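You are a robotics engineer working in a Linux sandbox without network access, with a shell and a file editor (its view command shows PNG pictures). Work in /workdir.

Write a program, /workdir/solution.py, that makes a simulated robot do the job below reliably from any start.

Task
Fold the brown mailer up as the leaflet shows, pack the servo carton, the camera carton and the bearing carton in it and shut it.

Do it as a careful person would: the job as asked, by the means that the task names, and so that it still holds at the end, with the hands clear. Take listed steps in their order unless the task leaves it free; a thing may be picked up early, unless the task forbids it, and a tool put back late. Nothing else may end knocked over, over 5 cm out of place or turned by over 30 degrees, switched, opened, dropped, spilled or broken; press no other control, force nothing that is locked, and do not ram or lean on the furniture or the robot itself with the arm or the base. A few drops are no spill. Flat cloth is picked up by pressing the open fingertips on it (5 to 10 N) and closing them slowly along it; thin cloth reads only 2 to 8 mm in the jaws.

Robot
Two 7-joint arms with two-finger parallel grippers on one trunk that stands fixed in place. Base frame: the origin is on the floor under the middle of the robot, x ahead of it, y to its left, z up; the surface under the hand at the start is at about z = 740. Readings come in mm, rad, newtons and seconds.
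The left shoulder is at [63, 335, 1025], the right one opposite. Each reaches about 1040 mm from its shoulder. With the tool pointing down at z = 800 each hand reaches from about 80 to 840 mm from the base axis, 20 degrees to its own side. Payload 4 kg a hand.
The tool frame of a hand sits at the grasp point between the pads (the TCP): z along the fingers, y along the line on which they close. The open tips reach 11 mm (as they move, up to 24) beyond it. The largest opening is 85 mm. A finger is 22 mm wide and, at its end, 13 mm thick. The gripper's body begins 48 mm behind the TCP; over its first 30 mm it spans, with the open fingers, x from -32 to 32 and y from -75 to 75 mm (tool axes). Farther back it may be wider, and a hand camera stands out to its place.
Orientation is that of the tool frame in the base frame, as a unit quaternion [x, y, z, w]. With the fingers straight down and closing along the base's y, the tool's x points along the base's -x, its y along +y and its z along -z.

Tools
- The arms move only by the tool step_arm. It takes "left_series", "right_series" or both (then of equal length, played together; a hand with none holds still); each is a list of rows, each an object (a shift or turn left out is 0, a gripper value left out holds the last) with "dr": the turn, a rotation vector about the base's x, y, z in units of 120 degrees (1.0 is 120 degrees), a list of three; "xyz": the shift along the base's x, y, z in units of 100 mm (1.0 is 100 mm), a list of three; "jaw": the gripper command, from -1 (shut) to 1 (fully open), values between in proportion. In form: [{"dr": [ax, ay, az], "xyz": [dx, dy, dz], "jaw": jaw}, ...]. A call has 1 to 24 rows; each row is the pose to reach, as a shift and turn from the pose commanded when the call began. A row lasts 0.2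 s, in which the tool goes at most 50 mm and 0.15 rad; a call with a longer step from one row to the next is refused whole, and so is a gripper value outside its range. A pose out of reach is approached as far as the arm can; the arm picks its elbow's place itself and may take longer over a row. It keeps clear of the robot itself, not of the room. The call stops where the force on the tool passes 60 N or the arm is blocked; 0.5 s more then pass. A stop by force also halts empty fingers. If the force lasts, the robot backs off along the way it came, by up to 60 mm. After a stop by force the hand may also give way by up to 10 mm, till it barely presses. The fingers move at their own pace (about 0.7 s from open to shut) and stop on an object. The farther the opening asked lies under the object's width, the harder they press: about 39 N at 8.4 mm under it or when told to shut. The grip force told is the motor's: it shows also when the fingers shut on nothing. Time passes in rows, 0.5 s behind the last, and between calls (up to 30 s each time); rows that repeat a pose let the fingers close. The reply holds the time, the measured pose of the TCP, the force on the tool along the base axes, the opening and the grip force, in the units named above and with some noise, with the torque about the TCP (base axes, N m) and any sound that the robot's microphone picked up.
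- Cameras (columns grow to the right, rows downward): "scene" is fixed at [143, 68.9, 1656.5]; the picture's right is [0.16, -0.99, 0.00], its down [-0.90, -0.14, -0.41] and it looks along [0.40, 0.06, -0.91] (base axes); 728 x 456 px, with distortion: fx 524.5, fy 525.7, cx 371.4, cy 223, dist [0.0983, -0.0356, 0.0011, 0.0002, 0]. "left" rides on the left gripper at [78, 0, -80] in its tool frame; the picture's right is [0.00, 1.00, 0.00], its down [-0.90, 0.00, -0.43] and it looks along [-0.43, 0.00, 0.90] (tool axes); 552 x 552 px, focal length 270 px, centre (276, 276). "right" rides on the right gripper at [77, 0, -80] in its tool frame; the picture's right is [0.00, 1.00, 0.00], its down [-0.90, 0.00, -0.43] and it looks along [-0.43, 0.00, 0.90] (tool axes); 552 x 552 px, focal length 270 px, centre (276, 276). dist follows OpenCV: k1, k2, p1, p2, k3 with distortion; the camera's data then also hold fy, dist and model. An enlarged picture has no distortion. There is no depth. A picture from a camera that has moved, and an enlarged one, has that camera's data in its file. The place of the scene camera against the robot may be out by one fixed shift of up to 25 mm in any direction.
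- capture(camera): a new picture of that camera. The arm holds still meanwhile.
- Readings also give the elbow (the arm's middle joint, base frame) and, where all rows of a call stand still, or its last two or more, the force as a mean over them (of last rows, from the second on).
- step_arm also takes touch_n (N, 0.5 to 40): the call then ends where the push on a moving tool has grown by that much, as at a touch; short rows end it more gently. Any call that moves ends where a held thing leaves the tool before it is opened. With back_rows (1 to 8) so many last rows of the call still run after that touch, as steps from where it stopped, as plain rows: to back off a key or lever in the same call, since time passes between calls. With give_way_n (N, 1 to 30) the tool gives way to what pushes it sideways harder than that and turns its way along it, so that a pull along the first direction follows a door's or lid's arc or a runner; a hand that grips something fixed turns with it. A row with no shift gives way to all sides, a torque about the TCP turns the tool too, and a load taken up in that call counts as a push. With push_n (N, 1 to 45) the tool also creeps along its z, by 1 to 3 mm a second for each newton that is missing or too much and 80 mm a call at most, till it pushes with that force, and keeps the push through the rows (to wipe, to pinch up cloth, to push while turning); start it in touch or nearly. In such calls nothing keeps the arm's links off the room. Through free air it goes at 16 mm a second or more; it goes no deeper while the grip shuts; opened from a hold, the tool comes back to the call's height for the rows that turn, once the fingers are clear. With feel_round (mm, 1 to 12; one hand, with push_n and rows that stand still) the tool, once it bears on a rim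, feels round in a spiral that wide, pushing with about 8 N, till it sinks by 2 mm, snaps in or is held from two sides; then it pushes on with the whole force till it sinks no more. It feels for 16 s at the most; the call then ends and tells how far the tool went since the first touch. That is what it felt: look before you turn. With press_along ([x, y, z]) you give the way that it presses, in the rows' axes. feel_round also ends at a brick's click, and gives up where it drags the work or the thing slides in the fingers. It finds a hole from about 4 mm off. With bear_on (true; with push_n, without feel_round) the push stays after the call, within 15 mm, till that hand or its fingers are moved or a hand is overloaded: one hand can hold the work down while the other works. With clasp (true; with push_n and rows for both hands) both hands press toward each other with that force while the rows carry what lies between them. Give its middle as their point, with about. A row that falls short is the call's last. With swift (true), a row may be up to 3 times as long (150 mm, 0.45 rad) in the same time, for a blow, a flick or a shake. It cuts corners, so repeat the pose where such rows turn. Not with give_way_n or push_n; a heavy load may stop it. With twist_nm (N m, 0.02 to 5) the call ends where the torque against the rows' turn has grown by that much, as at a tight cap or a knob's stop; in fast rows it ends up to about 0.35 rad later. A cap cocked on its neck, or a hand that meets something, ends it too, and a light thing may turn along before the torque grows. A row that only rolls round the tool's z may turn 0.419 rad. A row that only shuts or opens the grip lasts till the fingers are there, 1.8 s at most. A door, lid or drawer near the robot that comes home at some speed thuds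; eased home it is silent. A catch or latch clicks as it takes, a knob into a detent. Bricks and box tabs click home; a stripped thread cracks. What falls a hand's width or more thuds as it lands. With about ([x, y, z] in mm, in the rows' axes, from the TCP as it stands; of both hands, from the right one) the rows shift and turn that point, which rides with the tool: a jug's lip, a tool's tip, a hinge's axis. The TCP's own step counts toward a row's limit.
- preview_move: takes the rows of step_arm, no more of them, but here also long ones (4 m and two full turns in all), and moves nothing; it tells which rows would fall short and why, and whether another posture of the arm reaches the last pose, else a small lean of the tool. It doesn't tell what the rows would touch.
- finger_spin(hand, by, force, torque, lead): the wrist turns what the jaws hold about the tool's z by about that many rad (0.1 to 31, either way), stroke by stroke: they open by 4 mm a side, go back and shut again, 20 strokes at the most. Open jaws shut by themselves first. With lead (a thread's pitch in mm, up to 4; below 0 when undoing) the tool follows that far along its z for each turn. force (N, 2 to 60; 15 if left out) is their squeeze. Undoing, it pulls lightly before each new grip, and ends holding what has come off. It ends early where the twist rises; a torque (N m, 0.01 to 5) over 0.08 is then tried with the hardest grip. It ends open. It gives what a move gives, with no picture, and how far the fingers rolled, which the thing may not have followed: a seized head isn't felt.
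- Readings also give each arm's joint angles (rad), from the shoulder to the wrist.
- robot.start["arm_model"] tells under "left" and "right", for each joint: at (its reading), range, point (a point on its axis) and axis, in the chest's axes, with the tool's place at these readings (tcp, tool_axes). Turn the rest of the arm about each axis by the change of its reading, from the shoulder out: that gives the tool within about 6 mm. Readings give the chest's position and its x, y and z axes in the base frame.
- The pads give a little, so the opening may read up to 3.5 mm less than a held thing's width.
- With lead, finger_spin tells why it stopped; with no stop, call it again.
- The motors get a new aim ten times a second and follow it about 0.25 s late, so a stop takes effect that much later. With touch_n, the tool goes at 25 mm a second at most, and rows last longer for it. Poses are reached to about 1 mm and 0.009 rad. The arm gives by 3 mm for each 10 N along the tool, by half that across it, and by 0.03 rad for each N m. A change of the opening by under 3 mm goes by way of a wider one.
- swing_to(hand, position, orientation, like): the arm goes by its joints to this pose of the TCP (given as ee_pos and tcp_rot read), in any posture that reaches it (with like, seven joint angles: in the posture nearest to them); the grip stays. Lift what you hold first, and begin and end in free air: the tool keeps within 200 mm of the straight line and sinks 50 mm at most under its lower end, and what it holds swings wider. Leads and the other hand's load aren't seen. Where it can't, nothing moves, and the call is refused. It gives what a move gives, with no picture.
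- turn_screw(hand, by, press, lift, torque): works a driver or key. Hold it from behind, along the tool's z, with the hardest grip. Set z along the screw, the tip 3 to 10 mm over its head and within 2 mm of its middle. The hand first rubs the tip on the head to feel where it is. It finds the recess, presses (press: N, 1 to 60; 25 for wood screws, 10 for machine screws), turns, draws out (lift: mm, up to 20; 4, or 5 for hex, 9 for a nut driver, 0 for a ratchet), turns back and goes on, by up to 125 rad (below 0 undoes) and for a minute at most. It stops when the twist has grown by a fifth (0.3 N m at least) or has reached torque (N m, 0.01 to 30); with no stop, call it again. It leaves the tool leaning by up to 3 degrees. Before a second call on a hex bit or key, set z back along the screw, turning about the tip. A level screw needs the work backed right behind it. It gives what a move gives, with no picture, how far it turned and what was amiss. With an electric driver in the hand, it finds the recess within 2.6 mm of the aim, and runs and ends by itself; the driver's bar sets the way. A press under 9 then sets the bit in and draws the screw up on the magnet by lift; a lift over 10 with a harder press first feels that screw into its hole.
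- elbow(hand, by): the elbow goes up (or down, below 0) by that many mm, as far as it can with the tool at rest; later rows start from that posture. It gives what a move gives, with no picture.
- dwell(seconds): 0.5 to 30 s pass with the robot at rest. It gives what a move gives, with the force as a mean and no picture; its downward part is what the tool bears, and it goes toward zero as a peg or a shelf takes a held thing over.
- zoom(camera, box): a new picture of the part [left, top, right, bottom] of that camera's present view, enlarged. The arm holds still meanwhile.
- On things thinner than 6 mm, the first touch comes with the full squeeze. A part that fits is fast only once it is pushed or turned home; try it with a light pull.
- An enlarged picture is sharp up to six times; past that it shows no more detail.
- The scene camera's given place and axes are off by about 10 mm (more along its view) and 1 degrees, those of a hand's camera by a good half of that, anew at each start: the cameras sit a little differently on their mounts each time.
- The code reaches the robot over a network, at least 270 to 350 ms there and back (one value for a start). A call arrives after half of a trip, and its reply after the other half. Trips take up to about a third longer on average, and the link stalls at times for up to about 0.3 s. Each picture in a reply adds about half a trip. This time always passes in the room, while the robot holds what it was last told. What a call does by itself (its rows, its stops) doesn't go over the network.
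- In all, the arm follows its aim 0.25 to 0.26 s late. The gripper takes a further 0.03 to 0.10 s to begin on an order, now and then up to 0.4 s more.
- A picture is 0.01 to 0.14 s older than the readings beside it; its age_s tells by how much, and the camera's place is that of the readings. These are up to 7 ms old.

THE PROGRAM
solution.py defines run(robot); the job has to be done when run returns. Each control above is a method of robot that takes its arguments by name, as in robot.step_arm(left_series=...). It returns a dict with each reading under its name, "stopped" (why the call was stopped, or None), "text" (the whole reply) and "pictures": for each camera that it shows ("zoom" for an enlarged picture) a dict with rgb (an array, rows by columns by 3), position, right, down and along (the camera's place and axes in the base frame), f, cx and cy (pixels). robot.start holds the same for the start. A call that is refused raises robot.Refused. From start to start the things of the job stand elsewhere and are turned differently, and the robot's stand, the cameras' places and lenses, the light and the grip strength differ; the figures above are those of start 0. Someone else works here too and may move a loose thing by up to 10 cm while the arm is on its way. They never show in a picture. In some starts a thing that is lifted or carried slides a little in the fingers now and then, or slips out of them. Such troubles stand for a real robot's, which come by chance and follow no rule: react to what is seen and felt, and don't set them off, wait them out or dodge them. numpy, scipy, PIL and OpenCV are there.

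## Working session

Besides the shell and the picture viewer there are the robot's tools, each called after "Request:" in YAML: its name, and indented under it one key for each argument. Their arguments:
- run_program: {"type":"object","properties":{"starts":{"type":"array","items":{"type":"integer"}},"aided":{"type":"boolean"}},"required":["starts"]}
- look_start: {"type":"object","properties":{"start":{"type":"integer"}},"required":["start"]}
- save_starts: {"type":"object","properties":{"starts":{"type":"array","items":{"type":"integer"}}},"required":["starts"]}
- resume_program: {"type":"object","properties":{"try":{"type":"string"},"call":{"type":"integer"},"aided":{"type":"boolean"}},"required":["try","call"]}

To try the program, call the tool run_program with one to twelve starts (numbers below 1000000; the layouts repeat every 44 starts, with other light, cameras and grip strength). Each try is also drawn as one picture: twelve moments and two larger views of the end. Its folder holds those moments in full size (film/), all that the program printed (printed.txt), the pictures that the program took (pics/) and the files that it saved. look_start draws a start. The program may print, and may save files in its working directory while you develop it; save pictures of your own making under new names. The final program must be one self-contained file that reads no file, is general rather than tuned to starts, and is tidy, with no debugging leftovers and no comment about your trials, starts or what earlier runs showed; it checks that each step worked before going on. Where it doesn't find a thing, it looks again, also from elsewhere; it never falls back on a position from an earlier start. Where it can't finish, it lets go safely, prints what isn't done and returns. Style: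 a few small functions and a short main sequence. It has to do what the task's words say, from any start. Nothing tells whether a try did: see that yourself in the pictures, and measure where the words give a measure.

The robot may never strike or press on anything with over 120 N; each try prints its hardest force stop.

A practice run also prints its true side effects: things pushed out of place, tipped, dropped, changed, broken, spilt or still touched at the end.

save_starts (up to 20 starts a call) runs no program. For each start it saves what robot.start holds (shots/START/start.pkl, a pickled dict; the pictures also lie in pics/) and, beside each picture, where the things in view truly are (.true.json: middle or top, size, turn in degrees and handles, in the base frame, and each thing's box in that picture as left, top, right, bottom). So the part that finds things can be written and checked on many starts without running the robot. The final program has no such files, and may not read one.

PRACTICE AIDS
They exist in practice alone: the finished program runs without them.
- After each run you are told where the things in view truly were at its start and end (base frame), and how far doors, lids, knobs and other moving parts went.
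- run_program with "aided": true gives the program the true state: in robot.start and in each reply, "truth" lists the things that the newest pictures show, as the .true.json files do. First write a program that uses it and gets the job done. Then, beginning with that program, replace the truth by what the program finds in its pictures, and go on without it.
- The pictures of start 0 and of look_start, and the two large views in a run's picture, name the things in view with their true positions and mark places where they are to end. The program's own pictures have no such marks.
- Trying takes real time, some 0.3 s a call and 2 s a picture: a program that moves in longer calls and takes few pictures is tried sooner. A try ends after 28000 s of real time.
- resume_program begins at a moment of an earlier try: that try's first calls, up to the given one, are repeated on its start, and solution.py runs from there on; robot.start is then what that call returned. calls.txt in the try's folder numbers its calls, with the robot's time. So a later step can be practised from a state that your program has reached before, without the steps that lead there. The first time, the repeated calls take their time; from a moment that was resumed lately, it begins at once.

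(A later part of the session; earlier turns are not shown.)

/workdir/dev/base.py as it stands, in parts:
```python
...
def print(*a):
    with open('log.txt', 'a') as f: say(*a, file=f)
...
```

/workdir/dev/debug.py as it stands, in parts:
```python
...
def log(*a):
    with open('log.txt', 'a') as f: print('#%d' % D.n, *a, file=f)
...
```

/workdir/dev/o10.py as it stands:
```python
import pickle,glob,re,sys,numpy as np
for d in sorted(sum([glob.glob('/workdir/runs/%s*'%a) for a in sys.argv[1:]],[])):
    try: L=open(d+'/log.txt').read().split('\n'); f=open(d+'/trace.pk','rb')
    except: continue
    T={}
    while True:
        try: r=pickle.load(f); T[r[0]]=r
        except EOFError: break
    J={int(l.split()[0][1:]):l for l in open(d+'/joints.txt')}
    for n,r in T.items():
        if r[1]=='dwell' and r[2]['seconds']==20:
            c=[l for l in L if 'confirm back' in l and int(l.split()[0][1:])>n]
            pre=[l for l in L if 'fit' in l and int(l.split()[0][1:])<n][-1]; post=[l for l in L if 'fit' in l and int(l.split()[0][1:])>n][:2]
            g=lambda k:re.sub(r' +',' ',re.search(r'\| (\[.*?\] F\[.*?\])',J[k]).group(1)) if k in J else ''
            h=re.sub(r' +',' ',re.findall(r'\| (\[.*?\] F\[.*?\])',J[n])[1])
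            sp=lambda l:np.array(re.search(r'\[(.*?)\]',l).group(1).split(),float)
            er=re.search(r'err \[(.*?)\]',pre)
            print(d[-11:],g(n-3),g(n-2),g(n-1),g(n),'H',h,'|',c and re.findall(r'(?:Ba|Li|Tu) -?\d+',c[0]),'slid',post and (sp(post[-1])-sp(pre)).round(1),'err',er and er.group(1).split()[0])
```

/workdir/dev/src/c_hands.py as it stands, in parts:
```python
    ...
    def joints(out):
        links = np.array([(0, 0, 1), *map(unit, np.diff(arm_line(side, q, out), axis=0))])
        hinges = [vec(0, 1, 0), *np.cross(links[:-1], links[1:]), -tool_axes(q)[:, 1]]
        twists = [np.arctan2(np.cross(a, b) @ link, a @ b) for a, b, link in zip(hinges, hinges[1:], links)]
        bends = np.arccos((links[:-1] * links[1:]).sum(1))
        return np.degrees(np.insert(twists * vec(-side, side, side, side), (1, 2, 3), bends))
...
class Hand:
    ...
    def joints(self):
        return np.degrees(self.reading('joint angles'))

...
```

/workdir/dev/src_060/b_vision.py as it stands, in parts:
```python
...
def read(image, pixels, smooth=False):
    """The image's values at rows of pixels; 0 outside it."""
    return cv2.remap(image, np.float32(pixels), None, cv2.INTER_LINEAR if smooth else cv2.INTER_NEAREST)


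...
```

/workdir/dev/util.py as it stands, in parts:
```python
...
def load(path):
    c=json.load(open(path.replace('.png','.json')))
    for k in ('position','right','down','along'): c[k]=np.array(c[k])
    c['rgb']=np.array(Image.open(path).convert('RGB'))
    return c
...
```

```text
truly, at the start (base frame, mm): brown mailer middle [532.0, 154.0, 741.0], turned -168.0 degrees; servo carton middle [631.0, -133.0, 750.0], turned -45.0 degrees; brown mailer inside top [533.0, 150.0, 742.0], turned -168.0 degrees; camera carton middle [621.0, -231.0, 748.0], turned 53.0 degrees; bearing carton middle [714.0, -181.0, 748.0], turned 63.0 degrees; brown mailer front wall middle [515.0, 234.0, 741.0], turned to 0.0 degrees (shut 90.0, open 0.0); brown mailer right front ear middle [411.0, 211.0, 741.0], turned to -0.0 degrees (shut 90.0, open 0.0); brown mailer tuck flap middle [581.0, -79.0, 741.0], turned to -0.0 degrees (shut 90.0, open 0.0); brown mailer right outer wall middle [417.0, 130.0, 741.0], turned to -0.0 degrees (shut 90.0, open 0.0); brown mailer left front ear middle [620.0, 255.0, 741.0], turned to -0.0 degrees (shut 90.0, open 0.0); brown mailer right wall top middle [385.0, 123.0, 741.0], turned to -0.0 degrees (shut 90.0, open 0.0); brown mailer right lid wing middle [468.0, -25.0, 741.0], turned to 0.0 degrees (shut 90.0, open 0.0); brown mailer left outer wall middle [647.0, 179.0, 741.0], turned to -0.0 degrees (shut 90.0, open 0.0); pin cap middle [510.0, 418.0, 752.0], turned 90.0 degrees; brown mailer back wall middle [549.0, 74.0, 741.0], turned to -0.0 degrees (shut 90.0, open 0.0); pin cap middle [445.0, 418.0, 752.0], turned 90.0 degrees
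truly, at the end (base frame, mm): brown mailer middle [427.0, 141.0, 741.0], turned -84.0 degrees; servo carton middle [561.0, -164.0, 750.0], turned 4.0 degrees; brown mailer inside top [431.0, 141.0, 743.0], turned -84.0 degrees; camera carton middle [621.0, -231.0, 748.0], turned 53.0 degrees; bearing carton middle [714.0, -181.0, 748.0], turned 63.0 degrees; brown mailer right lid wing middle [500.0, 48.0, 851.0], turned to 0.4 degrees (shut 90.0, open 0.0); claw link middle [445.0, 495.0, 757.0], turned -90.0 degrees; brown mailer right front ear middle [386.0, 30.0, 770.0], turned to 0.6 degrees (shut 90.0, open 0.0); pin cap middle [445.0, 418.0, 752.0], turned 90.0 degrees; brown mailer tuck flap middle [497.0, 148.0, 927.0], turned to 1.7 degrees (shut 90.0, open 0.0); brown mailer right inner wall middle [446.0, -41.0, 741.0], turned to 0.3 degrees (shut 90.0, open 0.0); brown mailer left lid wing middle [480.0, 246.0, 851.0], turned to 0.1 degrees (shut 90.0, open 0.0); gear arm middle [510.0, 495.0, 757.0], turned -90.0 degrees; brown mailer right wall top middle [442.0, -9.0, 741.0], turned to -0.3 degrees (shut 90.0, open 0.0); pin cap middle [510.0, 418.0, 752.0], turned 90.0 degrees; brown mailer right back ear middle [493.0, 41.0, 770.0], turned to -1.0 degrees (shut 90.0, open 0.0)
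truly, parts that move: brown mailer front wall turns from 90 (shut) to 0 (open) degrees: 0 at the start, 0 to 147.4 on the way, 87.8 at the end; brown mailer right front ear turns from 90 (shut) to 0 (open) degrees: -0 at the start, -20.9 to 6.2 on the way, 0.6 at the end; brown mailer tuck flap turns from 90 (shut) to 0 (open) degrees: -0 at the start, -35.9 to 89.1 on the way, 1.7 at the end; brown mailer right outer wall turns from 90 (shut) to 0 (open) degrees: -0 at the start, -2.2 to 0.3 on the way, 0 at the end; brown mailer left front ear turns from 90 (shut) to 0 (open) degrees: -0 at the start, -20.8 to -0 on the way, -8.6 at the end; brown mailer right wall top turns from 90 (shut) to 0 (open) degrees: -0 at the start, -0.4 to 0.5 on the way, -0.3 at the end; brown mailer right lid wing turns from 90 (shut) to 0 (open) degrees: 0 at the start, 0 to 0.4 on the way, 0.4 at the end; brown mailer left outer wall turns from 90 (shut) to 0 (open) degrees: -0 at the start, -0 to 0.5 on the way, 0.4 at the end
The mailer is folded, packed and shut.

start 37: the program ran to its end; ended at 391 s after 165 calls; force stops 0; side effects: none; picture: runs/067_start37/film.png
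truly, at the start (base frame, mm): brown mailer middle [304.0, 188.0, 741.0], turned -106.0 degrees; servo carton middle [375.0, -76.0, 750.0], turned -46.0 degrees; brown mailer inside top [307.0, 187.0, 742.0], turned -106.0 degrees; camera carton middle [503.0, -65.0, 748.0], turned 155.0 degrees; bearing carton middle [659.0, -49.0, 748.0], turned 178.0 degrees; brown mailer left lid wing middle [487.0, 239.0, 741.0], turned to 0.0 degrees (shut 90.0, open 0.0); blue plug middle [478.0, -285.0, 745.0], turned -90.0 degrees; brown mailer left back ear middle [410.0, 268.0, 741.0], turned to 0.0 degrees (shut 90.0, open 0.0); brown mailer lid middle [459.0, 143.0, 741.0], turned to -0.0 degrees (shut 90.0, open 0.0); brown mailer right lid wing middle [432.0, 47.0, 741.0], turned to 0.0 degrees (shut 90.0, open 0.0); brown mailer back wall middle [382.0, 165.0, 741.0], turned to -0.0 degrees (shut 90.0, open 0.0); brown mailer tuck flap middle [533.0, 122.0, 741.0], turned to -0.0 degrees (shut 90.0, open 0.0); blue plug middle [478.0, -345.0, 745.0], turned -90.0 degrees; brown mailer left outer wall middle [336.0, 301.0, 741.0], turned to -0.0 degrees (shut 90.0, open 0.0); brown mailer left wall top middle [345.0, 332.0, 741.0], turned to -0.0 degrees (shut 90.0, open 0.0); brown mailer left inner wall middle [354.0, 363.0, 741.0], turned to -0.0 degrees (shut 90.0, open 0.0)
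truly, at the end (base frame, mm): brown mailer middle [392.0, 189.0, 741.0], turned -54.0 degrees; servo carton middle [375.0, -76.0, 750.0], turned -46.0 degrees; brown mailer inside top [396.0, 191.0, 742.0], turned -54.0 degrees; camera carton middle [504.0, -105.0, 748.0], turned -168.0 degrees; bearing carton middle [674.0, -50.0, 748.0], turned -170.0 degrees; brown mailer left lid wing middle [386.0, 307.0, 851.0], turned to 0.1 degrees (shut 90.0, open 0.0); brown mailer tuck flap middle [450.0, 230.0, 927.0], turned to 1.6 degrees (shut 90.0, open 0.0); pin cap middle [360.0, 518.0, 752.0], turned 90.0 degrees; pin cap middle [295.0, 518.0, 752.0], turned 90.0 degrees; gear arm middle [360.0, 595.0, 757.0], turned -90.0 degrees; gear cover middle [488.0, 528.0, 756.0], turned -90.0 degrees; parts board middle [410.0, 570.0, 747.0], turned -90.0 degrees; brown mailer left back ear middle [375.0, 308.0, 770.0], turned to -0.9 degrees (shut 90.0, open 0.0); brown mailer right front ear middle [409.0, 70.0, 770.0], turned to -10.0 degrees (shut 90.0, open 0.0); claw link middle [295.0, 595.0, 757.0], turned -90.0 degrees; brown mailer lid middle [444.0, 226.0, 851.0], turned to 1.4 degrees (shut 90.0, open 0.0)
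truly, parts that move: brown mailer left lid wing turns from 90 (shut) to 0 (open) degrees: 0 at the start, 0 to 0.1 on the way, 0.1 at the end; brown mailer left back ear turns from 90 (shut) to 0 (open) degrees: 0 at the start, -1 to 0.2 on the way, -0.9 at the end; brown mailer lid turns from 90 (shut) to 0 (open) degrees: -0 at the start, -0.2 to 12.8 on the way, 1.4 at the end; brown mailer right lid wing turns from 90 (shut) to 0 (open) degrees: 0 at the start, 0 to 0.2 on the way, 0.2 at the end; brown mailer back wall turns from 90 (shut) to 0 (open) degrees: -0 at the start, -0.1 to 88.4 on the way, 82.9 at the end; brown mailer tuck flap turns from 90 (shut) to 0 (open) degrees: -0 at the start, -36 to 89.4 on the way, 1.6 at the end; brown mailer left outer wall turns from 90 (shut) to 0 (open) degrees: -0 at the start, -0 to 0.8 on the way, 0.5 at the end; brown mailer left wall top turns from 90 (shut) to 0 (open) degrees: -0 at the start, -0.7 to -0 on the way, -0.7 at the end
The mailer is folded, packed and shut.

start 43: the program ran to its end; ended at 509 s after 259 calls; force stops 0; side effects: none; picture: runs/067_start43/film.png
truly, at the start (base frame, mm): brown mailer middle [438.0, 196.0, 741.0], turned -77.0 degrees; servo carton middle [563.0, -21.0, 750.0], turned -115.0 degrees; brown mailer inside top [442.0, 197.0, 742.0], turned -77.0 degrees; camera carton middle [697.0, 122.0, 748.0], turned -16.0 degrees; bearing carton middle [671.0, 11.0, 748.0], turned -73.0 degrees; brown mailer left back ear middle [492.0, 318.0, 741.0], turned to 0.0 degrees (shut 90.0, open 0.0); brown mailer left inner wall middle [396.0, 374.0, 741.0], turned to -0.0 degrees (shut 90.0, open 0.0); brown mailer left wall top middle [404.0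, 342.0, 741.0], turned to -0.0 degrees (shut 90.0, open 0.0); brown mailer left lid wing middle [573.0, 330.0, 741.0], turned to 0.0 degrees (shut 90.0, open 0.0); brown mailer right inner wall middle [481.0, 18.0, 741.0], turned to -0.0 degrees (shut 90.0, open 0.0); brown mailer left outer wall middle [411.0, 310.0, 741.0], turned to -0.0 degrees (shut 90.0, open 0.0); brown mailer right wall top middle [473.0, 49.0, 741.0], turned to -0.0 degrees (shut 90.0, open 0.0); blue plug middle [628.0, -235.0, 745.0], turned -90.0 degrees; blue lead middle [521.0, -265.0, 742.0]; pin cap middle [510.0, 568.0, 752.0], turned 90.0 degrees; pin cap middle [445.0, 568.0, 752.0], turned 90.0 degrees
truly, at the end (base frame, mm): brown mailer middle [428.0, 182.0, 741.0], turned -75.0 degrees; servo carton middle [705.0, -75.0, 750.0], turned -82.0 degrees; brown mailer inside top [432.0, 183.0, 742.0], turned -75.0 degrees; camera carton middle [379.0, -54.0, 748.0], turned 26.0 degrees; bearing carton middle [668.0, 0.0, 748.0], turned -77.0 degrees; brown mailer left lid wing middle [460.0, 293.0, 851.0], turned to 0.1 degrees (shut 90.0, open 0.0); pin cap middle [445.0, 568.0, 752.0], turned 90.0 degrees; brown mailer right lid wing middle [512.0, 101.0, 851.0], turned to 0.1 degrees (shut 90.0, open 0.0); brown mailer right front ear middle [402.0, 65.0, 770.0], turned to -9.3 degrees (shut 90.0, open 0.0); brown mailer left inner wall middle [381.0, 358.0, 742.0], turned to 0.6 degrees (shut 90.0, open 0.0); brown mailer tuck flap middle [487.0, 197.0, 928.0], turned to -2.8 degrees (shut 90.0, open 0.0); brown mailer left wall top middle [389.0, 327.0, 742.0], turned to -0.5 degrees (shut 90.0, open 0.0); brown mailer left back ear middle [455.0, 299.0, 770.0], turned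 to -1.2 degrees (shut 90.0, open 0.0); brown mailer right inner wall middle [475.0, 5.0, 741.0], turned to 0.3 degrees (shut 90.0, open 0.0); pin cap middle [510.0, 568.0, 752.0], turned 90.0 degrees; brown mailer left front ear middle [347.0, 270.0, 770.0], turned to -9.3 degrees (shut 90.0, open 0.0)
truly, parts that move: brown mailer left back ear turns from 90 (shut) to 0 (open) degrees: 0 at the start, -1.2 to 0.1 on the way, -1.2 at the end; brown mailer left inner wall turns from 90 (shut) to 0 (open) degrees: -0 at the start, -0 to 0.8 on the way, 0.6 at the end; brown mailer left wall top turns from 90 (shut) to 0 (open) degrees: -0 at the start, -0.7 to -0 on the way, -0.5 at the end; brown mailer left lid wing turns from 90 (shut) to 0 (open) degrees: 0 at the start, 0 to 0.1 on the way, 0.1 at the end; brown mailer right inner wall turns from 90 (shut) to 0 (open) degrees: -0 at the start, -0 to 0.7 on the way, 0.3 at the end; brown mailer left outer wall turns from 90 (shut) to 0 (open) degrees: -0 at the start, -0 to 0.1 on the way, 0.1 at the end; brown mailer right wall top turns from 90 (shut) to 0 (open) degrees: -0 at the start, -0.4 to 0.3 on the way, -0.3 at the end; brown mailer right outer wall turns from 90 (shut) to 0 (open) degrees: -0 at the start, -1.4 to -0 on the way, 0 at the end
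The mailer is folded, packed and shut.

start 38: the program ran to its end; ended at 447 s after 196 calls; force stops 1, the hardest at 60 N; side effects: none; picture: runs/067_start38/film.png
truly, at the start (base frame, mm): brown mailer middle [447.0, 71.0, 741.0], turned -74.0 degrees; servo carton middle [470.0, -198.0, 750.0], turned -14.0 degrees; brown mailer inside top [450.0, 72.0, 742.0], turned -74.0 degrees; camera carton middle [765.0, -127.0, 748.0], turned 114.0 degrees; bearing carton middle [591.0, -87.0, 748.0], turned -78.0 degrees; brown mailer left back ear middle [493.0, 196.0, 741.0], turned to 0.0 degrees (shut 90.0, open 0.0); brown mailer left lid wing middle [574.0, 212.0, 741.0], turned to 0.0 degrees (shut 90.0, open 0.0); brown mailer left outer wall middle [413.0, 184.0, 741.0], turned to -0.0 degrees (shut 90.0, open 0.0); brown mailer left wall top middle [404.0, 216.0, 741.0], turned to -0.0 degrees (shut 90.0, open 0.0); brown mailer back wall middle [525.0, 94.0, 741.0], turned to -0.0 degrees (shut 90.0, open 0.0); brown mailer left inner wall middle [395.0, 247.0, 741.0], turned to -0.0 degrees (shut 90.0, open 0.0); brown mailer lid middle [602.0, 117.0, 741.0], turned to -0.0 degrees (shut 90.0, open 0.0); brown mailer left front ear middle [340.0, 151.0, 741.0], turned to -0.0 degrees (shut 90.0, open 0.0); brown mailer tuck flap middle [675.0, 138.0, 741.0], turned to -0.0 degrees (shut 90.0, open 0.0); blue lead middle [471.0, -415.0, 742.0]; blue plug middle [579.0, -385.0, 745.0], turned -90.0 degrees
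truly, at the end (base frame, mm): brown mailer middle [427.0, 142.0, 741.0], turned -84.0 degrees; servo carton middle [470.0, -198.0, 750.0], turned -14.0 degrees; brown mailer inside top [431.0, 142.0, 743.0], turned -84.0 degrees; camera carton middle [714.0, -134.0, 748.0], turned 92.0 degrees; bearing carton middle [609.0, -130.0, 748.0], turned -85.0 degrees; brown mailer right lid wing middle [500.0, 50.0, 852.0], turned to 0.1 degrees (shut 90.0, open 0.0); claw link middle [395.0, 495.0, 757.0], turned -90.0 degrees; pin cap middle [395.0, 418.0, 752.0], turned 90.0 degrees; gear arm middle [460.0, 495.0, 757.0], turned -90.0 degrees; brown mailer right front ear middle [385.0, 30.0, 770.0], turned to -0.6 degrees (shut 90.0, open 0.0); pin cap middle [460.0, 418.0, 752.0], turned 90.0 degrees; brown mailer tuck flap middle [496.0, 149.0, 927.0], turned to 1.1 degrees (shut 90.0, open 0.0); brown mailer left lid wing middle [479.0, 248.0, 852.0], turned to 0.1 degrees (shut 90.0, open 0.0); brown mailer right inner wall middle [446.0, -40.0, 741.0], turned to 0.2 degrees (shut 90.0, open 0.0); brown mailer right wall top middle [443.0, -8.0, 741.0], turned to 0.0 degrees (shut 90.0, open 0.0); parts board middle [510.0, 470.0, 747.0], turned -90.0 degrees
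truly, parts that move: brown mailer left back ear turns from 90 (shut) to 0 (open) degrees: 0 at the start, -1 to 0.6 on the way, -1 at the end; brown mailer left lid wing turns from 90 (shut) to 0 (open) degrees: 0 at the start, 0 to 0.1 on the way, 0.1 at the end; brown mailer left outer wall turns from 90 (shut) to 0 (open) degrees: -0 at the start, -0 to 0.6 on the way, 0.5 at the end; brown mailer left wall top turns from 90 (shut) to 0 (open) degrees: -0 at the start, -0.1 to 0.1 on the way, 0.1 at the end; brown mailer back wall turns from 90 (shut) to 0 (open) degrees: -0 at the start, -0.1 to 89.2 on the way, 83.4 at the end; brown mailer left inner wall turns from 90 (shut) to 0 (open) degrees: -0 at the start, -0.1 to -0 on the way, -0.1 at the end; brown mailer lid turns from 90 (shut) to 0 (open) degrees: -0 at the start, -0.5 to 13.1 on the way, 1.4 at the end; brown mailer left front ear turns from 90 (shut) to 0 (open) degrees: -0 at the start, -14.5 to 1.3 on the way, -0.6 at the end
raise_front: the front crease stands at 1 degrees
The mailer is folded, packed and shut.

start 22: the program ran to its end; ended at 376 s after 162 calls; force stops 0; side effects: none; picture: runs/067_start22/film.png
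truly, at the start (base frame, mm): brown mailer middle [537.0, 191.0, 741.0], turned -138.0 degrees; servo carton middle [454.0, -123.0, 750.0], turned 54.0 degrees; brown mailer inside top [539.0, 188.0, 742.0], turned -138.0 degrees; camera carton middle [741.0, -168.0, 748.0], turned 144.0 degrees; bearing carton middle [658.0, -143.0, 748.0], turned 157.0 degrees; brown mailer front wall middle [483.0, 252.0, 741.0], turned to 0.0 degrees (shut 90.0, open 0.0); brown mailer left front ear middle [563.0, 321.0, 741.0], turned to -0.0 degrees (shut 90.0, open 0.0); brown mailer right front ear middle [404.0, 180.0, 741.0], turned to -0.0 degrees (shut 90.0, open 0.0); pin cap middle [510.0, 418.0, 752.0], turned 90.0 degrees; pin cap middle [445.0, 418.0, 752.0], turned 90.0 degrees; brown mailer left outer wall middle [625.0, 269.0, 741.0], turned to -0.0 degrees (shut 90.0, open 0.0); brown mailer right outer wall middle [449.0, 113.0, 741.0], turned to -0.0 degrees (shut 90.0, open 0.0); brown mailer back wall middle [591.0, 130.0, 741.0], turned to -0.0 degrees (shut 90.0, open 0.0); brown mailer left wall top middle [649.0, 291.0, 741.0], turned to -0.0 degrees (shut 90.0, open 0.0); brown mailer right wall top middle [424.0, 91.0, 741.0], turned to -0.0 degrees (shut 90.0, open 0.0); brown mailer left back ear middle [669.0, 202.0, 741.0], turned to 0.0 degrees (shut 90.0, open 0.0)
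truly, at the end (base frame, mm): brown mailer middle [428.0, 141.0, 741.0], turned -85.0 degrees; servo carton middle [469.0, -161.0, 750.0], turned 98.0 degrees; brown mailer inside top [432.0, 141.0, 743.0], turned -85.0 degrees; camera carton middle [730.0, -208.0, 748.0], turned 176.0 degrees; bearing carton middle [658.0, -143.0, 748.0], turned 157.0 degrees; brown mailer right lid wing middle [496.0, 47.0, 851.0], turned to 0.2 degrees (shut 90.0, open 0.0); claw link middle [445.0, 495.0, 757.0], turned -90.0 degrees; brown mailer tuck flap middle [487.0, 146.0, 928.0], turned to -3.1 degrees (shut 90.0, open 0.0); brown mailer right front ear middle [383.0, 30.0, 770.0], turned to -5.6 degrees (shut 90.0, open 0.0); pin cap middle [445.0, 418.0, 752.0], turned 90.0 degrees; brown mailer right inner wall middle [445.0, -41.0, 741.0], turned to 0.3 degrees (shut 90.0, open 0.0); brown mailer left lid wing middle [478.0, 245.0, 851.0], turned to 0.1 degrees (shut 90.0, open 0.0); gear arm middle [510.0, 495.0, 757.0], turned -90.0 degrees; brown mailer right wall top middle [442.0, -9.0, 741.0], turned to 0.2 degrees (shut 90.0, open 0.0); pin cap middle [510.0, 418.0, 752.0], turned 90.0 degrees; brown mailer right back ear middle [494.0, 40.0, 770.0], turned to -1.2 degrees (shut 90.0, open 0.0)
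truly, parts that move: brown mailer front wall turns from 90 (shut) to 0 (open) degrees: 0 at the start, 0 to 145.9 on the way, 87 at the end; brown mailer left front ear turns from 90 (shut) to 0 (open) degrees: -0 at the start, -16.9 to -0 on the way, -5.6 at the end; brown mailer right front ear turns from 90 (shut) to 0 (open) degrees: -0 at the start, -16.9 to -0 on the way, -5.6 at the end; brown mailer left outer wall turns from 90 (shut) to 0 (open) degrees: -0 at the start, -0 to 0.4 on the way, 0 at the end; brown mailer right outer wall turns from 90 (shut) to 0 (open) degrees: -0 at the start, -1.3 to 0.1 on the way, -0 at the end; brown mailer back wall turns from 90 (shut) to 0 (open) degrees: -0 at the start, -0 to 81.2 on the way, 81.1 at the end; brown mailer left wall top turns from 90 (shut) to 0 (open) degrees: -0 at the start, -0.1 to -0 on the way, 0 at the end; brown mailer right wall top turns from 90 (shut) to 0 (open) degrees: -0 at the start, -0.7 to 0.3 on the way, 0.2 at the end
The mailer is folded, packed and shut.

start 36: the program ran to its end; ended at 345 s after 147 calls; force stops 0; side effects: none; picture: runs/067_start36/film.png
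truly, at the start (base frame, mm): brown mailer middle [418.0, 80.0, 741.0], turned -80.0 degrees; servo carton middle [605.0, -169.0, 750.0], turned -171.0 degrees; brown mailer inside top [422.0, 81.0, 742.0], turned -80.0 degrees; camera carton middle [412.0, -178.0, 748.0], turned -88.0 degrees; bearing carton middle [588.0, -89.0, 748.0], turned -40.0 degrees; brown mailer right inner wall middle [451.0, -99.0, 741.0], turned to -0.0 degrees (shut 90.0, open 0.0); brown mailer right wall top middle [445.0, -68.0, 741.0], turned to -0.0 degrees (shut 90.0, open 0.0); blue plug middle [579.0, -385.0, 745.0], turned -90.0 degrees; blue lead middle [471.0, -415.0, 742.0]; brown mailer right outer wall middle [439.0, -35.0, 741.0], turned to -0.0 degrees (shut 90.0, open 0.0); brown mailer left back ear middle [477.0, 200.0, 741.0], turned to 0.0 degrees (shut 90.0, open 0.0); brown mailer left lid wing middle [560.0, 207.0, 741.0], turned to 0.0 degrees (shut 90.0, open 0.0); brown mailer right back ear middle [516.0, -10.0, 741.0], turned to 0.0 degrees (shut 90.0, open 0.0); brown mailer left outer wall middle [397.0, 196.0, 741.0], turned to -0.0 degrees (shut 90.0, open 0.0); brown mailer left wall top middle [391.0, 229.0, 741.0], turned to -0.0 degrees (shut 90.0, open 0.0); brown mailer left inner wall middle [385.0, 260.0, 741.0], turned to -0.0 degrees (shut 90.0, open 0.0)
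truly, at the end (base frame, mm): brown mailer middle [426.0, 143.0, 741.0], turned -83.0 degrees; servo carton middle [605.0, -169.0, 750.0], turned -171.0 degrees; brown mailer inside top [430.0, 144.0, 743.0], turned -83.0 degrees; camera carton middle [412.0, -178.0, 748.0], turned -88.0 degrees; bearing carton middle [665.0, -90.0, 748.0], turned 7.0 degrees; brown mailer right lid wing middle [500.0, 52.0, 852.0], turned to 0.1 degrees (shut 90.0, open 0.0); claw link middle [395.0, 495.0, 757.0], turned -90.0 degrees; pin cap middle [395.0, 418.0, 752.0], turned 90.0 degrees; gear arm middle [460.0, 495.0, 757.0], turned -90.0 degrees; brown mailer right front ear middle [382.0, 31.0, 770.0], turned to -9.7 degrees (shut 90.0, open 0.0); brown mailer tuck flap middle [494.0, 151.0, 927.0], turned to 2.3 degrees (shut 90.0, open 0.0); pin cap middle [460.0, 418.0, 752.0], turned 90.0 degrees; brown mailer left lid wing middle [477.0, 249.0, 851.0], turned to 0.2 degrees (shut 90.0, open 0.0); brown mailer right inner wall middle [447.0, -38.0, 741.0], turned to 0.2 degrees (shut 90.0, open 0.0); brown mailer right wall top middle [443.0, -6.0, 741.0], turned to 0.1 degrees (shut 90.0, open 0.0); parts board middle [510.0, 470.0, 747.0], turned -90.0 degrees
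truly, parts that move: brown mailer right inner wall turns from 90 (shut) to 0 (open) degrees: -0 at the start, -0 to 2.2 on the way, 0.2 at the end; brown mailer right wall top turns from 90 (shut) to 0 (open) degrees: -0 at the start, -0.3 to 1.2 on the way, 0.1 at the end; brown mailer right outer wall turns from 90 (shut) to 0 (open) degrees: -0 at the start, -4.3 to 0.4 on the way, -0 at the end; brown mailer left back ear turns from 90 (shut) to 0 (open) degrees: 0 at the start, -1 to 0.4 on the way, -1 at the end; brown mailer left lid wing turns from 90 (shut) to 0 (open) degrees: 0 at the start, 0 to 0.2 on the way, 0.2 at the end; brown mailer right back ear turns from 90 (shut) to 0 (open) degrees: 0 at the start, -8.3 to 0 on the way, -1 at the end; brown mailer left outer wall turns from 90 (shut) to 0 (open) degrees: -0 at the start, -0 to 0.5 on the way, 0.5 at the end; brown mailer left wall top turns from 90 (shut) to 0 (open) degrees: -0 at the start, -0.7 to -0 on the way, -0.5 at the end
The mailer is folded, packed and shut.
```

```bash
cd /workdir; python3 dev/o10.py 067 | cut -c1-200; grep -E 'STOP' runs/067*/log.txt | sed -E 's/the force on.*from//' | cut -c6-150; for s in 54 69 38 10; do echo $s; n=$(grep -m1 FAILED runs/067_start$s/log.txt | cut -d' ' -f1 | tr -d '#'); dev/J 067_start$s $((n-12)) $((n+1)); done
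```

```text
067_start10 [212 15 33] F[2 1 3] [-94 14 123] F[ 4 -1 -1] [-101 14 111] F[ 4 -2 0] [-101 14 111] F[ 4 -1 0] H [ 0 -189 5] F[-4 -3 24] | ['Ba 82', 'Li 10', 'Tu -3'] slid [-0.6 -0.2  0.3] err -1.4
067_start13 [210 14 31] F[0 0 3] [-94 14 123] F[ 2 -2 1] [-101 15 111] F[ 2 -2 1] [-102 15 111] F[ 3 -3 1] H [ 2 -190 5] F[-3 -1 24] | ['Ba 83'] slid [0.3 0.6 0. ] err 1.3
067_start15 [211 14 33] F[ 0 -1 3] [-95 13 122] F[ 0 -3 1] [-102 13 111] F[ 4 -3 0] [-102 14 111] F[ 2 -3 0] H [ 1 -188 5] F[-2 -3 24] | ['Ba 81', 'Li 10', 'Tu -3'] slid [-0.8  1.1  0.2] err -0.5
067_start22 [210 13 33] F[-1 0 3] [-95 13 122] F[ 0 -4 2] [-102 13 110] F[ 1 -4 2] [-102 14 110] F[ 0 -3 1] H [ 1 -188 5] F[-2 -2 24] | ['Ba 81', 'Li 10', 'Tu -3'] slid [ 0.5  1.3 -0.1] err 2.
067_start25 [211 14 32] F[1 1 3] [-94 14 123] F[ 4 -2 0] [-101 13 113] F[6 0 0] [-102 14 112] F[ 6 -1 0] H [ 2 -189 5] F[-3 -3 25] | ['Ba 83', 'Li 4'] slid [-2.2 -1.1  0.6] err 0.1
067_start29 [210 13 30] F[-1 -1 4] [-94 13 123] F[ 2 -4 1] [-101 13 112] F[ 4 -3 0] [-101 13 112] F[ 3 -3 0] H [ 2 -187 6] F[-3 -2 24] | ['Ba 83'] slid [0.1 1.3 0. ] err 1.4
067_start36 [211 15 29] F[1 0 2] [-93 14 122] F[ 4 -3 -1] [-100 14 110] F[ 5 -3 0] [-101 14 110] F[ 4 -3 0] H [ 0 -187 6] F[-2 -2 23] | ['Ba 83', 'Tu 2'] slid [-3.2  1.5  0.7] err -0.2
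067_start37 [210 15 30] F[0 0 4] [-92 16 124] F[ 4 -2 1] [-99 15 112] F[3 0 0] [-100 15 112] F[ 4 -1 0] H [ 0 -189 6] F[-3 -3 24] | ['Ba 83'] slid [-0.8  0.2  0.2] err 1.2
067_start38 [211 15 30] F[1 1 3] [-93 14 121] F[ 4 -3 -1] [-100 13 110] F[ 5 -2 0] [-101 14 109] F[ 3 -3 0] H [ 0 -188 5] F[-3 -2 24] | ['Ba 84'] slid [-2.1  0.8  0.6] err -0.3
067_start43 [209 14 34] F[-1 -1 5] [-93 15 124] F[-1 -3 2] [-101 15 111] F[ 0 -3 1] [-102 15 111] F[ 1 -2 1] H [ 2 -188 4] F[-2 -2 24] | ['Ba 81', 'Li 9', 'Tu -3'] slid [ 0.4  1.4 -0.2] err 1.2
067_start54 [210 14 31] F[ 0 -1 3] [-93 15 123] F[2 0 0] [-101 15 111] F[ 4 -1 0] [-101 15 111] F[ 3 -2 1] H [ 1 -188 5] F[-3 -3 24] | ['Ba 83', 'Tu 2'] slid [-0.8  0.4  0.2] err 0.7
067_start69 [211 14 30] F[0 0 3] [-92 14 123] F[ 4 -1 0] [-100 13 111] F[5 0 0] [-100 14 111] F[ 5 -1 0] H [ 1 -190 5] F[-3 -2 24] | ['Ba 84', 'Tu 2'] slid [-1.3 -0.7  0.5] err 0.1
067_start15/log.txt:#135 STOP stopped in row 3 (right hand):  [276  12   0] F[-1  0  0] [ 4 -7  3] F[1 1 1]
067_start38/log.txt:#78 STOP stopped in row 3 (right hand):  [-115   30    0] F[0 0 1] [ 36 -19   3] F[0 1 1]
067_start54/log.txt:#126 STOP stopped in row 5 (left hand):   [31 20  1] F[ 0  0 -2] [-122  -29    3] F[0 0 1]
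067_start69/log.txt:#96 STOP stopped in row 3 (left hand):   [32 18  3] F[-2  1 11] [-122  -31    0] F[ 0 -1 -1]
54
#88 | [33 17 2] F[-4 2 35] | [-130 -29 89] F[0 0 1] 
#90 | [32 18 2] F[-5 2 34] | [-131 -30 6] F[1 0 0] 
#91 | [32 18 2] F[-4 1 34] | [-128 -29 -2] F[0 0 0] 
#92 | [32 18 2] F[-4 2 34] | [-129 -29 -4] F[0 0 0] 
#93 | [32 18 2] F[-4 2 34] | [-129 -29 -5] F[0 0 0] 
#94 | [32 18 2] F[-4 2 34] | [-127 -30 -5] F[-13 -1 0] 
#95 | [32 18 2] F[-4 2 34] | [-127 -30 -5] F[-16 -1 0] 
#96 | [34 18 1] F[-1 2 33] | [-88 -29 48] F[1 0 -1] 
#97 | [34 18 1] F[-2 2 33] | [-135 -30 30] F[0 0 0] 
#100 | [31 18 4] F[0 0 0] | [-137 -28 29] F[0 0 1] 
#101 | [16 19 4] F[0 0 0] | [-152 -28 29] F[0 0 0] 
69
#90 | [30 19 1] F[-2 2 33] | [-131 -30 4] F[0 0 1] 
#91 | [30 19 1] F[-3 2 34] | [-131 -30 0] F[0 0 0] 
#92 | [30 19 1] F[-3 2 33] | [-130 -31 -2] F[0 0 0] 
#93 | [30 19 1] F[-2 2 33] | [-130 -30 -4] F[0 0 0] 
#94 | [30 19 1] F[-2 3 33] | [-124 -30 -3] F[-8 0 2] 
#95 | [31 19 1] F[-1 3 33] | [-123 -30 -2] F[-16 -4 7] 
#96 | [32 18 3] F[-2 1 11] | [-122 -31 0] F[0 -1 -1] 
#97 | [32 18 0] F[-2 2 28] | [-122 -31 0] F[0 0 0] 
#98 | [32 18 0] F[-2 2 34] | [-87 -29 47] F[0 0 0] 
#99 | [32 18 0] F[-3 3 34] | [-137 -30 30] F[0 0 1] 
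#102 | [37 17 3] F[-2 1 6] | [-146 -27 30] F[1 0 0] 
#103 | [23 19 2] F[-3 0 7] | [-161 -25 29] F[0 0 0] 
38
#73 | [-129 31 6] F[0 0 1] | [30 -19 0] F[-6 -5 34] 
#74 | [-129 29 0] F[1 1 5] | [31 -19 0] F[-6 -6 33] 
#75 | [-121 29 0] F[-4 -1 5] | [31 -19 0] F[-6 -5 33] 
#76 | [-119 30 0] F[-11 -1 6] | [32 -19 0] F[-4 -5 33] 
#77 | [-118 30 0] F[-15 -1 8] | [33 -19 0] F[-3 -5 32] 
#78 | [-115 30 0] F[0 0 1] | [36 -19 3] F[0 1 1] 
#79 | [-115 30 0] F[0 0 0] | [36 -19 1] F[-4 -5 26] 
#80 | [-86 30 48] F[0 1 0] | [36 -18 1] F[-5 -6 34] 
#81 | [-138 31 33] F[0 0 1] | [36 -18 1] F[-6 -5 34] 
#84 | [-145 26 33] F[0 0 -1] | [36 -21 2] F[0 1 0] 
#85 | [-161 29 32] F[0 0 0] | [21 -17 3] F[0 0 0] 
10
#89 | swing | [31 21 0] F[-3 2 35] | [-130 -30 90] F[0 0 -1] 
#91 | [30 21 0] F[-4 2 34] | [-129 -31 5] F[-1 -1 -1] 
#92 | [30 21 0] F[-4 2 35] | [-130 -29 -1] F[0 0 0] 
#93 | [30 21 0] F[-3 2 35] | [-130 -29 -2] F[0 0 0] 
#94 | [30 21 0] F[-4 2 34] | [-130 -29 -4] F[0 0 0] 
#95 | [30 21 0] F[-4 2 35] | [-127 -29 -4] F[-12 -2 1] 
#96 | [30 21 0] F[-3 2 34] | [-127 -29 -4] F[-15 0 0] 
#97 | [30 21 0] F[-4 2 34] | [-90 -29 49] F[1 0 0] 
#98 | [30 21 0] F[-3 2 35] | [-137 -30 32] F[0 0 1] 
#101 | [33 22 2] F[0 0 0] | [-137 -30 32] F[0 0 0] 
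#102 | [18 22 2] F[1 -1 1] | [-153 -29 32] F[0 0 0] 
```

```bash
cd /workdir; cat > dev/o11.py <<'E'
import pickle,glob,re,sys,numpy as np
rows=[]
for d in sorted(sum([glob.glob('/workdir/runs/%s*'%a) for a in sys.argv[1:]],[])):
    try: L=open(d+'/log.txt').read().split('\n'); f=open(d+'/trace.pk','rb')
    except: continue
    T={}
    while True:
        try: r=pickle.load(f); T[r[0]]=r
        except EOFError: break
    J={int(l.split()[0][1:]):l for l in open(d+'/joints.txt')}
    for l in L:
        m=re.match(r'#(\d+)  confirm (front|tuck|left inner|right inner) (-?\d+)',l)
        if not m or int(m.group(3))>45: continue
        n=int(m.group(1))
        ks=[k for k in range(n-8,n) if k in T and T[k][1]=='step_arm' and any(len(v)>=20 for kk,v in T[k][2].items() if 'series' in kk)]
        if not ks: continue
        k=ks[0]; h='left' if 'left_series' in T[k][2] else 'right'; o='right' if h=='left' else 'left'
        p=max(j for j in T if j<k); R=T[p][3]
        F=np.array(R.get(h+'_mean force') or R[h+'_wrist_force']); G=np.array(R[o+'_wrist_force'])
        print(d[-11:],m.group(2)[-5:],m.group(3),'SPIKE' if T[k][3].get('stopped') else '     ','push %.0f bear %.0f'%(np.hypot(*F[:2]),F[2]),'hold',G.round(),re.sub(r' +',' ',' '.join(re.findall(r'\| (\[.*?\]) F',J[p]))))
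E
python3 dev/o11.py 065 066 067 > /tmp/l.txt; grep -c . /tmp/l.txt; grep SPIKE /tmp/l.txt; echo; grep -v SPIKE /tmp/l.txt | grep tuck | head -24; echo; grep -v SPIKE /tmp/l.txt | grep inner | awk '{print $3,$5,$7}' | tr '\n' ';'
```

```text
131
065_start25 front 0 SPIKE push 14 bear 1 hold [-0.  3. 25.] [32 21 0] [-123 -29 -2]
/065_start8 tuck 26 SPIKE push 13 bear 3 hold [-3. -6. 23.] [276 11 -1] [ 5 -8 1]
066_start10 tuck 28 SPIKE push 15 bear 4 hold [-3. -6. 24.] [277 13 -1] [ 5 -9 1]
066_start25 front 23 SPIKE push 15 bear 1 hold [-1.  3. 23.] [32 21 0] [-123 -28 -3]
066_start25 tuck 27 SPIKE push 16 bear 3 hold [-3. -6. 24.] [278 10 0] [ 5 -9 0]
066_start29 tuck 1 SPIKE push 16 bear 4 hold [-4. -4. 24.] [273 11 0] [ 5 -10 1]
066_start38 tuck 25 SPIKE push 15 bear 4 hold [-4. -4. 23.] [276 12 0] [ 4 -7 0]
067_start38 front 1 SPIKE push 15 bear 8 hold [-3. -5. 32.] [-118 30 0] [ 33 -19 0]
067_start54 front 1 SPIKE push 15 bear 1 hold [-1.  2. 33.] [31 20 1] [-129 -29 -4]
067_start69 front 1 SPIKE push 16 bear 7 hold [-2.  3. 32.] [31 19 1] [-123 -30 -2]

065_start10 tuck 30       push 14 bear 3 hold [-5. -5. 23.] [278 11 0] [ 5 -9 1]
065_start14 tuck 31       push 15 bear 3 hold [-5. -5. 24.] [275 12 0] [ 4 -9 -2]
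065_start25 tuck 32       push 15 bear 4 hold [-4. -6. 25.] [278 11 -1] [ 5 -7 0]
065_start37 tuck 30       push 14 bear 3 hold [-4. -6. 24.] [275 13 -1] [ 4 -8 2]
065_start38 tuck 30       push 14 bear 2 hold [-5. -2. 24.] [275 13 -1] [ 3 -7 1]
065_start43 tuck 27       push 14 bear 2 hold [-6. -6. 23.] [274 13 1] [ 3 -8 -2]
/065_start5 tuck 32       push 16 bear 4 hold [-4. -4. 25.] [277 9 0] [ 4 -9 0]
/065_start6 tuck 30       push 14 bear 2 hold [-5. -5. 25.] [278 11 0] [ 6 -7 0]
/066_start0 tuck 29       push 16 bear 4 hold [-4. -4. 23.] [274 12 0] [ 7 -8 1]
066_start13 tuck 29       push 14 bear 4 hold [-4. -4. 25.] [274 12 -1] [ 7 -9 1]
066_start14 tuck 31       push 15 bear 2 hold [-4. -6. 24.] [275 11 -1] [ 4 -7 0]
066_start15 tuck 30       push 15 bear 4 hold [-5. -3. 24.] [275 11 1] [ 3 -8 0]
066_start27 tuck 30       push 14 bear 3 hold [-4. -4. 24.] [277 13 0] [ 4 -8 1]
066_start29 tuck 29       push 13 bear 2 hold [-4. -4. 24.] [273 13 0] [ 3 -7 1]
066_start31 tuck 30       push 16 bear 4 hold [-6. -5. 24.] [278 12 1] [ 2 -10 0]
066_start36 tuck 30       push 14 bear 3 hold [-4. -4. 24.] [276 13 -1] [ 4 -8 0]
066_start66 tuck 28       push 14 bear 5 hold [-4. -3. 23.] [273 12 -1] [ 4 -8 -1]
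067_start10 tuck 32       push 15 bear 3 hold [-6. -8. 34.] [279 9 0] [ 5 -9 0]
067_start13 tuck 29       push 15 bear 1 hold [-6. -7. 35.] [275 10 -1] [ 5 -9 0]
067_start15 tuck 28       push 15 bear 2 hold [-6. -4. 34.] [273 13 0] [ 5 -5 -1]
067_start22 tuck 30       push 17 bear 1 hold [-7. -5. 35.] [276 13 -1] [ 5 -8 1]
067_start25 tuck 30       push 16 bear 1 hold [-6. -9. 35.] [278 11 0] [ 4 -9 -1]
067_start29 tuck 30       push 14 bear 3 hold [-6. -6. 34.] [274 9 -1] [ 4 -9 1]
067_start36 tuck 31       push 16 bear 2 hold [-6. -6. 32.] [277 13 -1] [ 4 -7 0]

24 15 7;23 16 5;24 16 7;24 13 6;23 13 9;23 16 8;23 16 8;23 18 9;23 15 11;30 16 6;22 16 8;24 17 10;30 17 9;30 15 7;24 15 9;33 16 7;25 15 9;28 16 8;23 17 9;28 16 8;24 16 9;24 16 5;27 17 10;22 16 7;24 17 10;27 16 7;24 17 10;28 16 9;27 16 9;25 17 9;26 14 8;28 17 6;21 17 9;28 15 11;23 14 8;31 17 9;27 14 9;25 16 6;29 14 8;31 19 9;23 15 11;31 15 9;
```

```bash
cd /workdir; ls dev dev/src; wc -l dev/src/*.py; cat dev/mk
```

```text
dev:
J
base.py
blank.png
col.py
debug.py
e1.py
e2.py
e3.py
e4.py
e5.py
e6.py
e7.py
e8.py
e9.py
ed.py
k1.py
k2.py
k3.py
k4.py
k5.py
k6.py
k7.py
k8.py
kin.py
lay.py
layouts.pk
leaf.png
lg
lib0.py
lib1.py
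mk
o1.py
o10.py
o11.py
o2.py
o3.py
o4.py
o5.py
o6.py
o7.py
o8.py
o9.py
outl.py
ov.py
p
pp.py
rect.png
rect.py
s.png
sheet.py
sheet0.png
sheet1.png
sheet2.png
sheet3.png
sim.pk
sim.py
src
src_054
src_057
src_058
src_060
steps.py
steps_050.py
summ.py
t_survey.py
tr.py
util.py
v1.py
v2.py
v3.py
v4.py
v5.py
v6.py
v7.py
v8.py
x_back.py
x_lock.py
x_short.py
x_shut.py
x_swing.py

dev/src:
a_geometry.py
b_vision.py
c_hands.py
d_plan.py
e_look.py
f_cartons.py
g_fold.py
h_main.py
  183 dev/src/a_geometry.py
  264 dev/src/b_vision.py
  231 dev/src/c_hands.py
  124 dev/src/d_plan.py
  101 dev/src/e_look.py
  147 dev/src/f_cartons.py
  353 dev/src/g_fold.py
   70 dev/src/h_main.py
 1473 total
#!/usr/bin/env python3
"""mk final | mk [first[:last]] [from=RUN] [fail=N]"""
import sys,glob,pickle,zlib,base64,os,time
os.chdir('/workdir')
src=''.join(open(f).read() for f in sorted(glob.glob('dev/src/*.py')))
args=sys.argv[1:]
if args!=['final']:
    o=dict(a.split('=') for a in args if '=' in a); r=([a for a in args if '=' not in a] or ['0:'])[0].split(':')+['']
    first=int(r[0] or 0); resume=None
    if 'from' in o:
        d=glob.glob('runs/'+o['from']+'*')[0]; n,s=pickle.loads(zlib.decompress(open(d+'/state%02d.pk'%first,'rb').read()))
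        resume=(n,base64.b64encode(zlib.compress(pickle.dumps(s))).decode()); print('resume',os.path.basename(d),'call',n)
    src+='\nFIRST, LAST, MAXFAIL = %d, %s, %s\nRESUME = %r\n'%(first,r[1] or None,o.get('fail',3),resume)+open('dev/debug.py').read()
    if 'extra' in o: src+=open(o['extra']).read()
open('solution.py','w').write(src); compile(src,'solution.py','exec'); print(len(src.split('\n')),'lines',time.strftime('%H:%M'))
```

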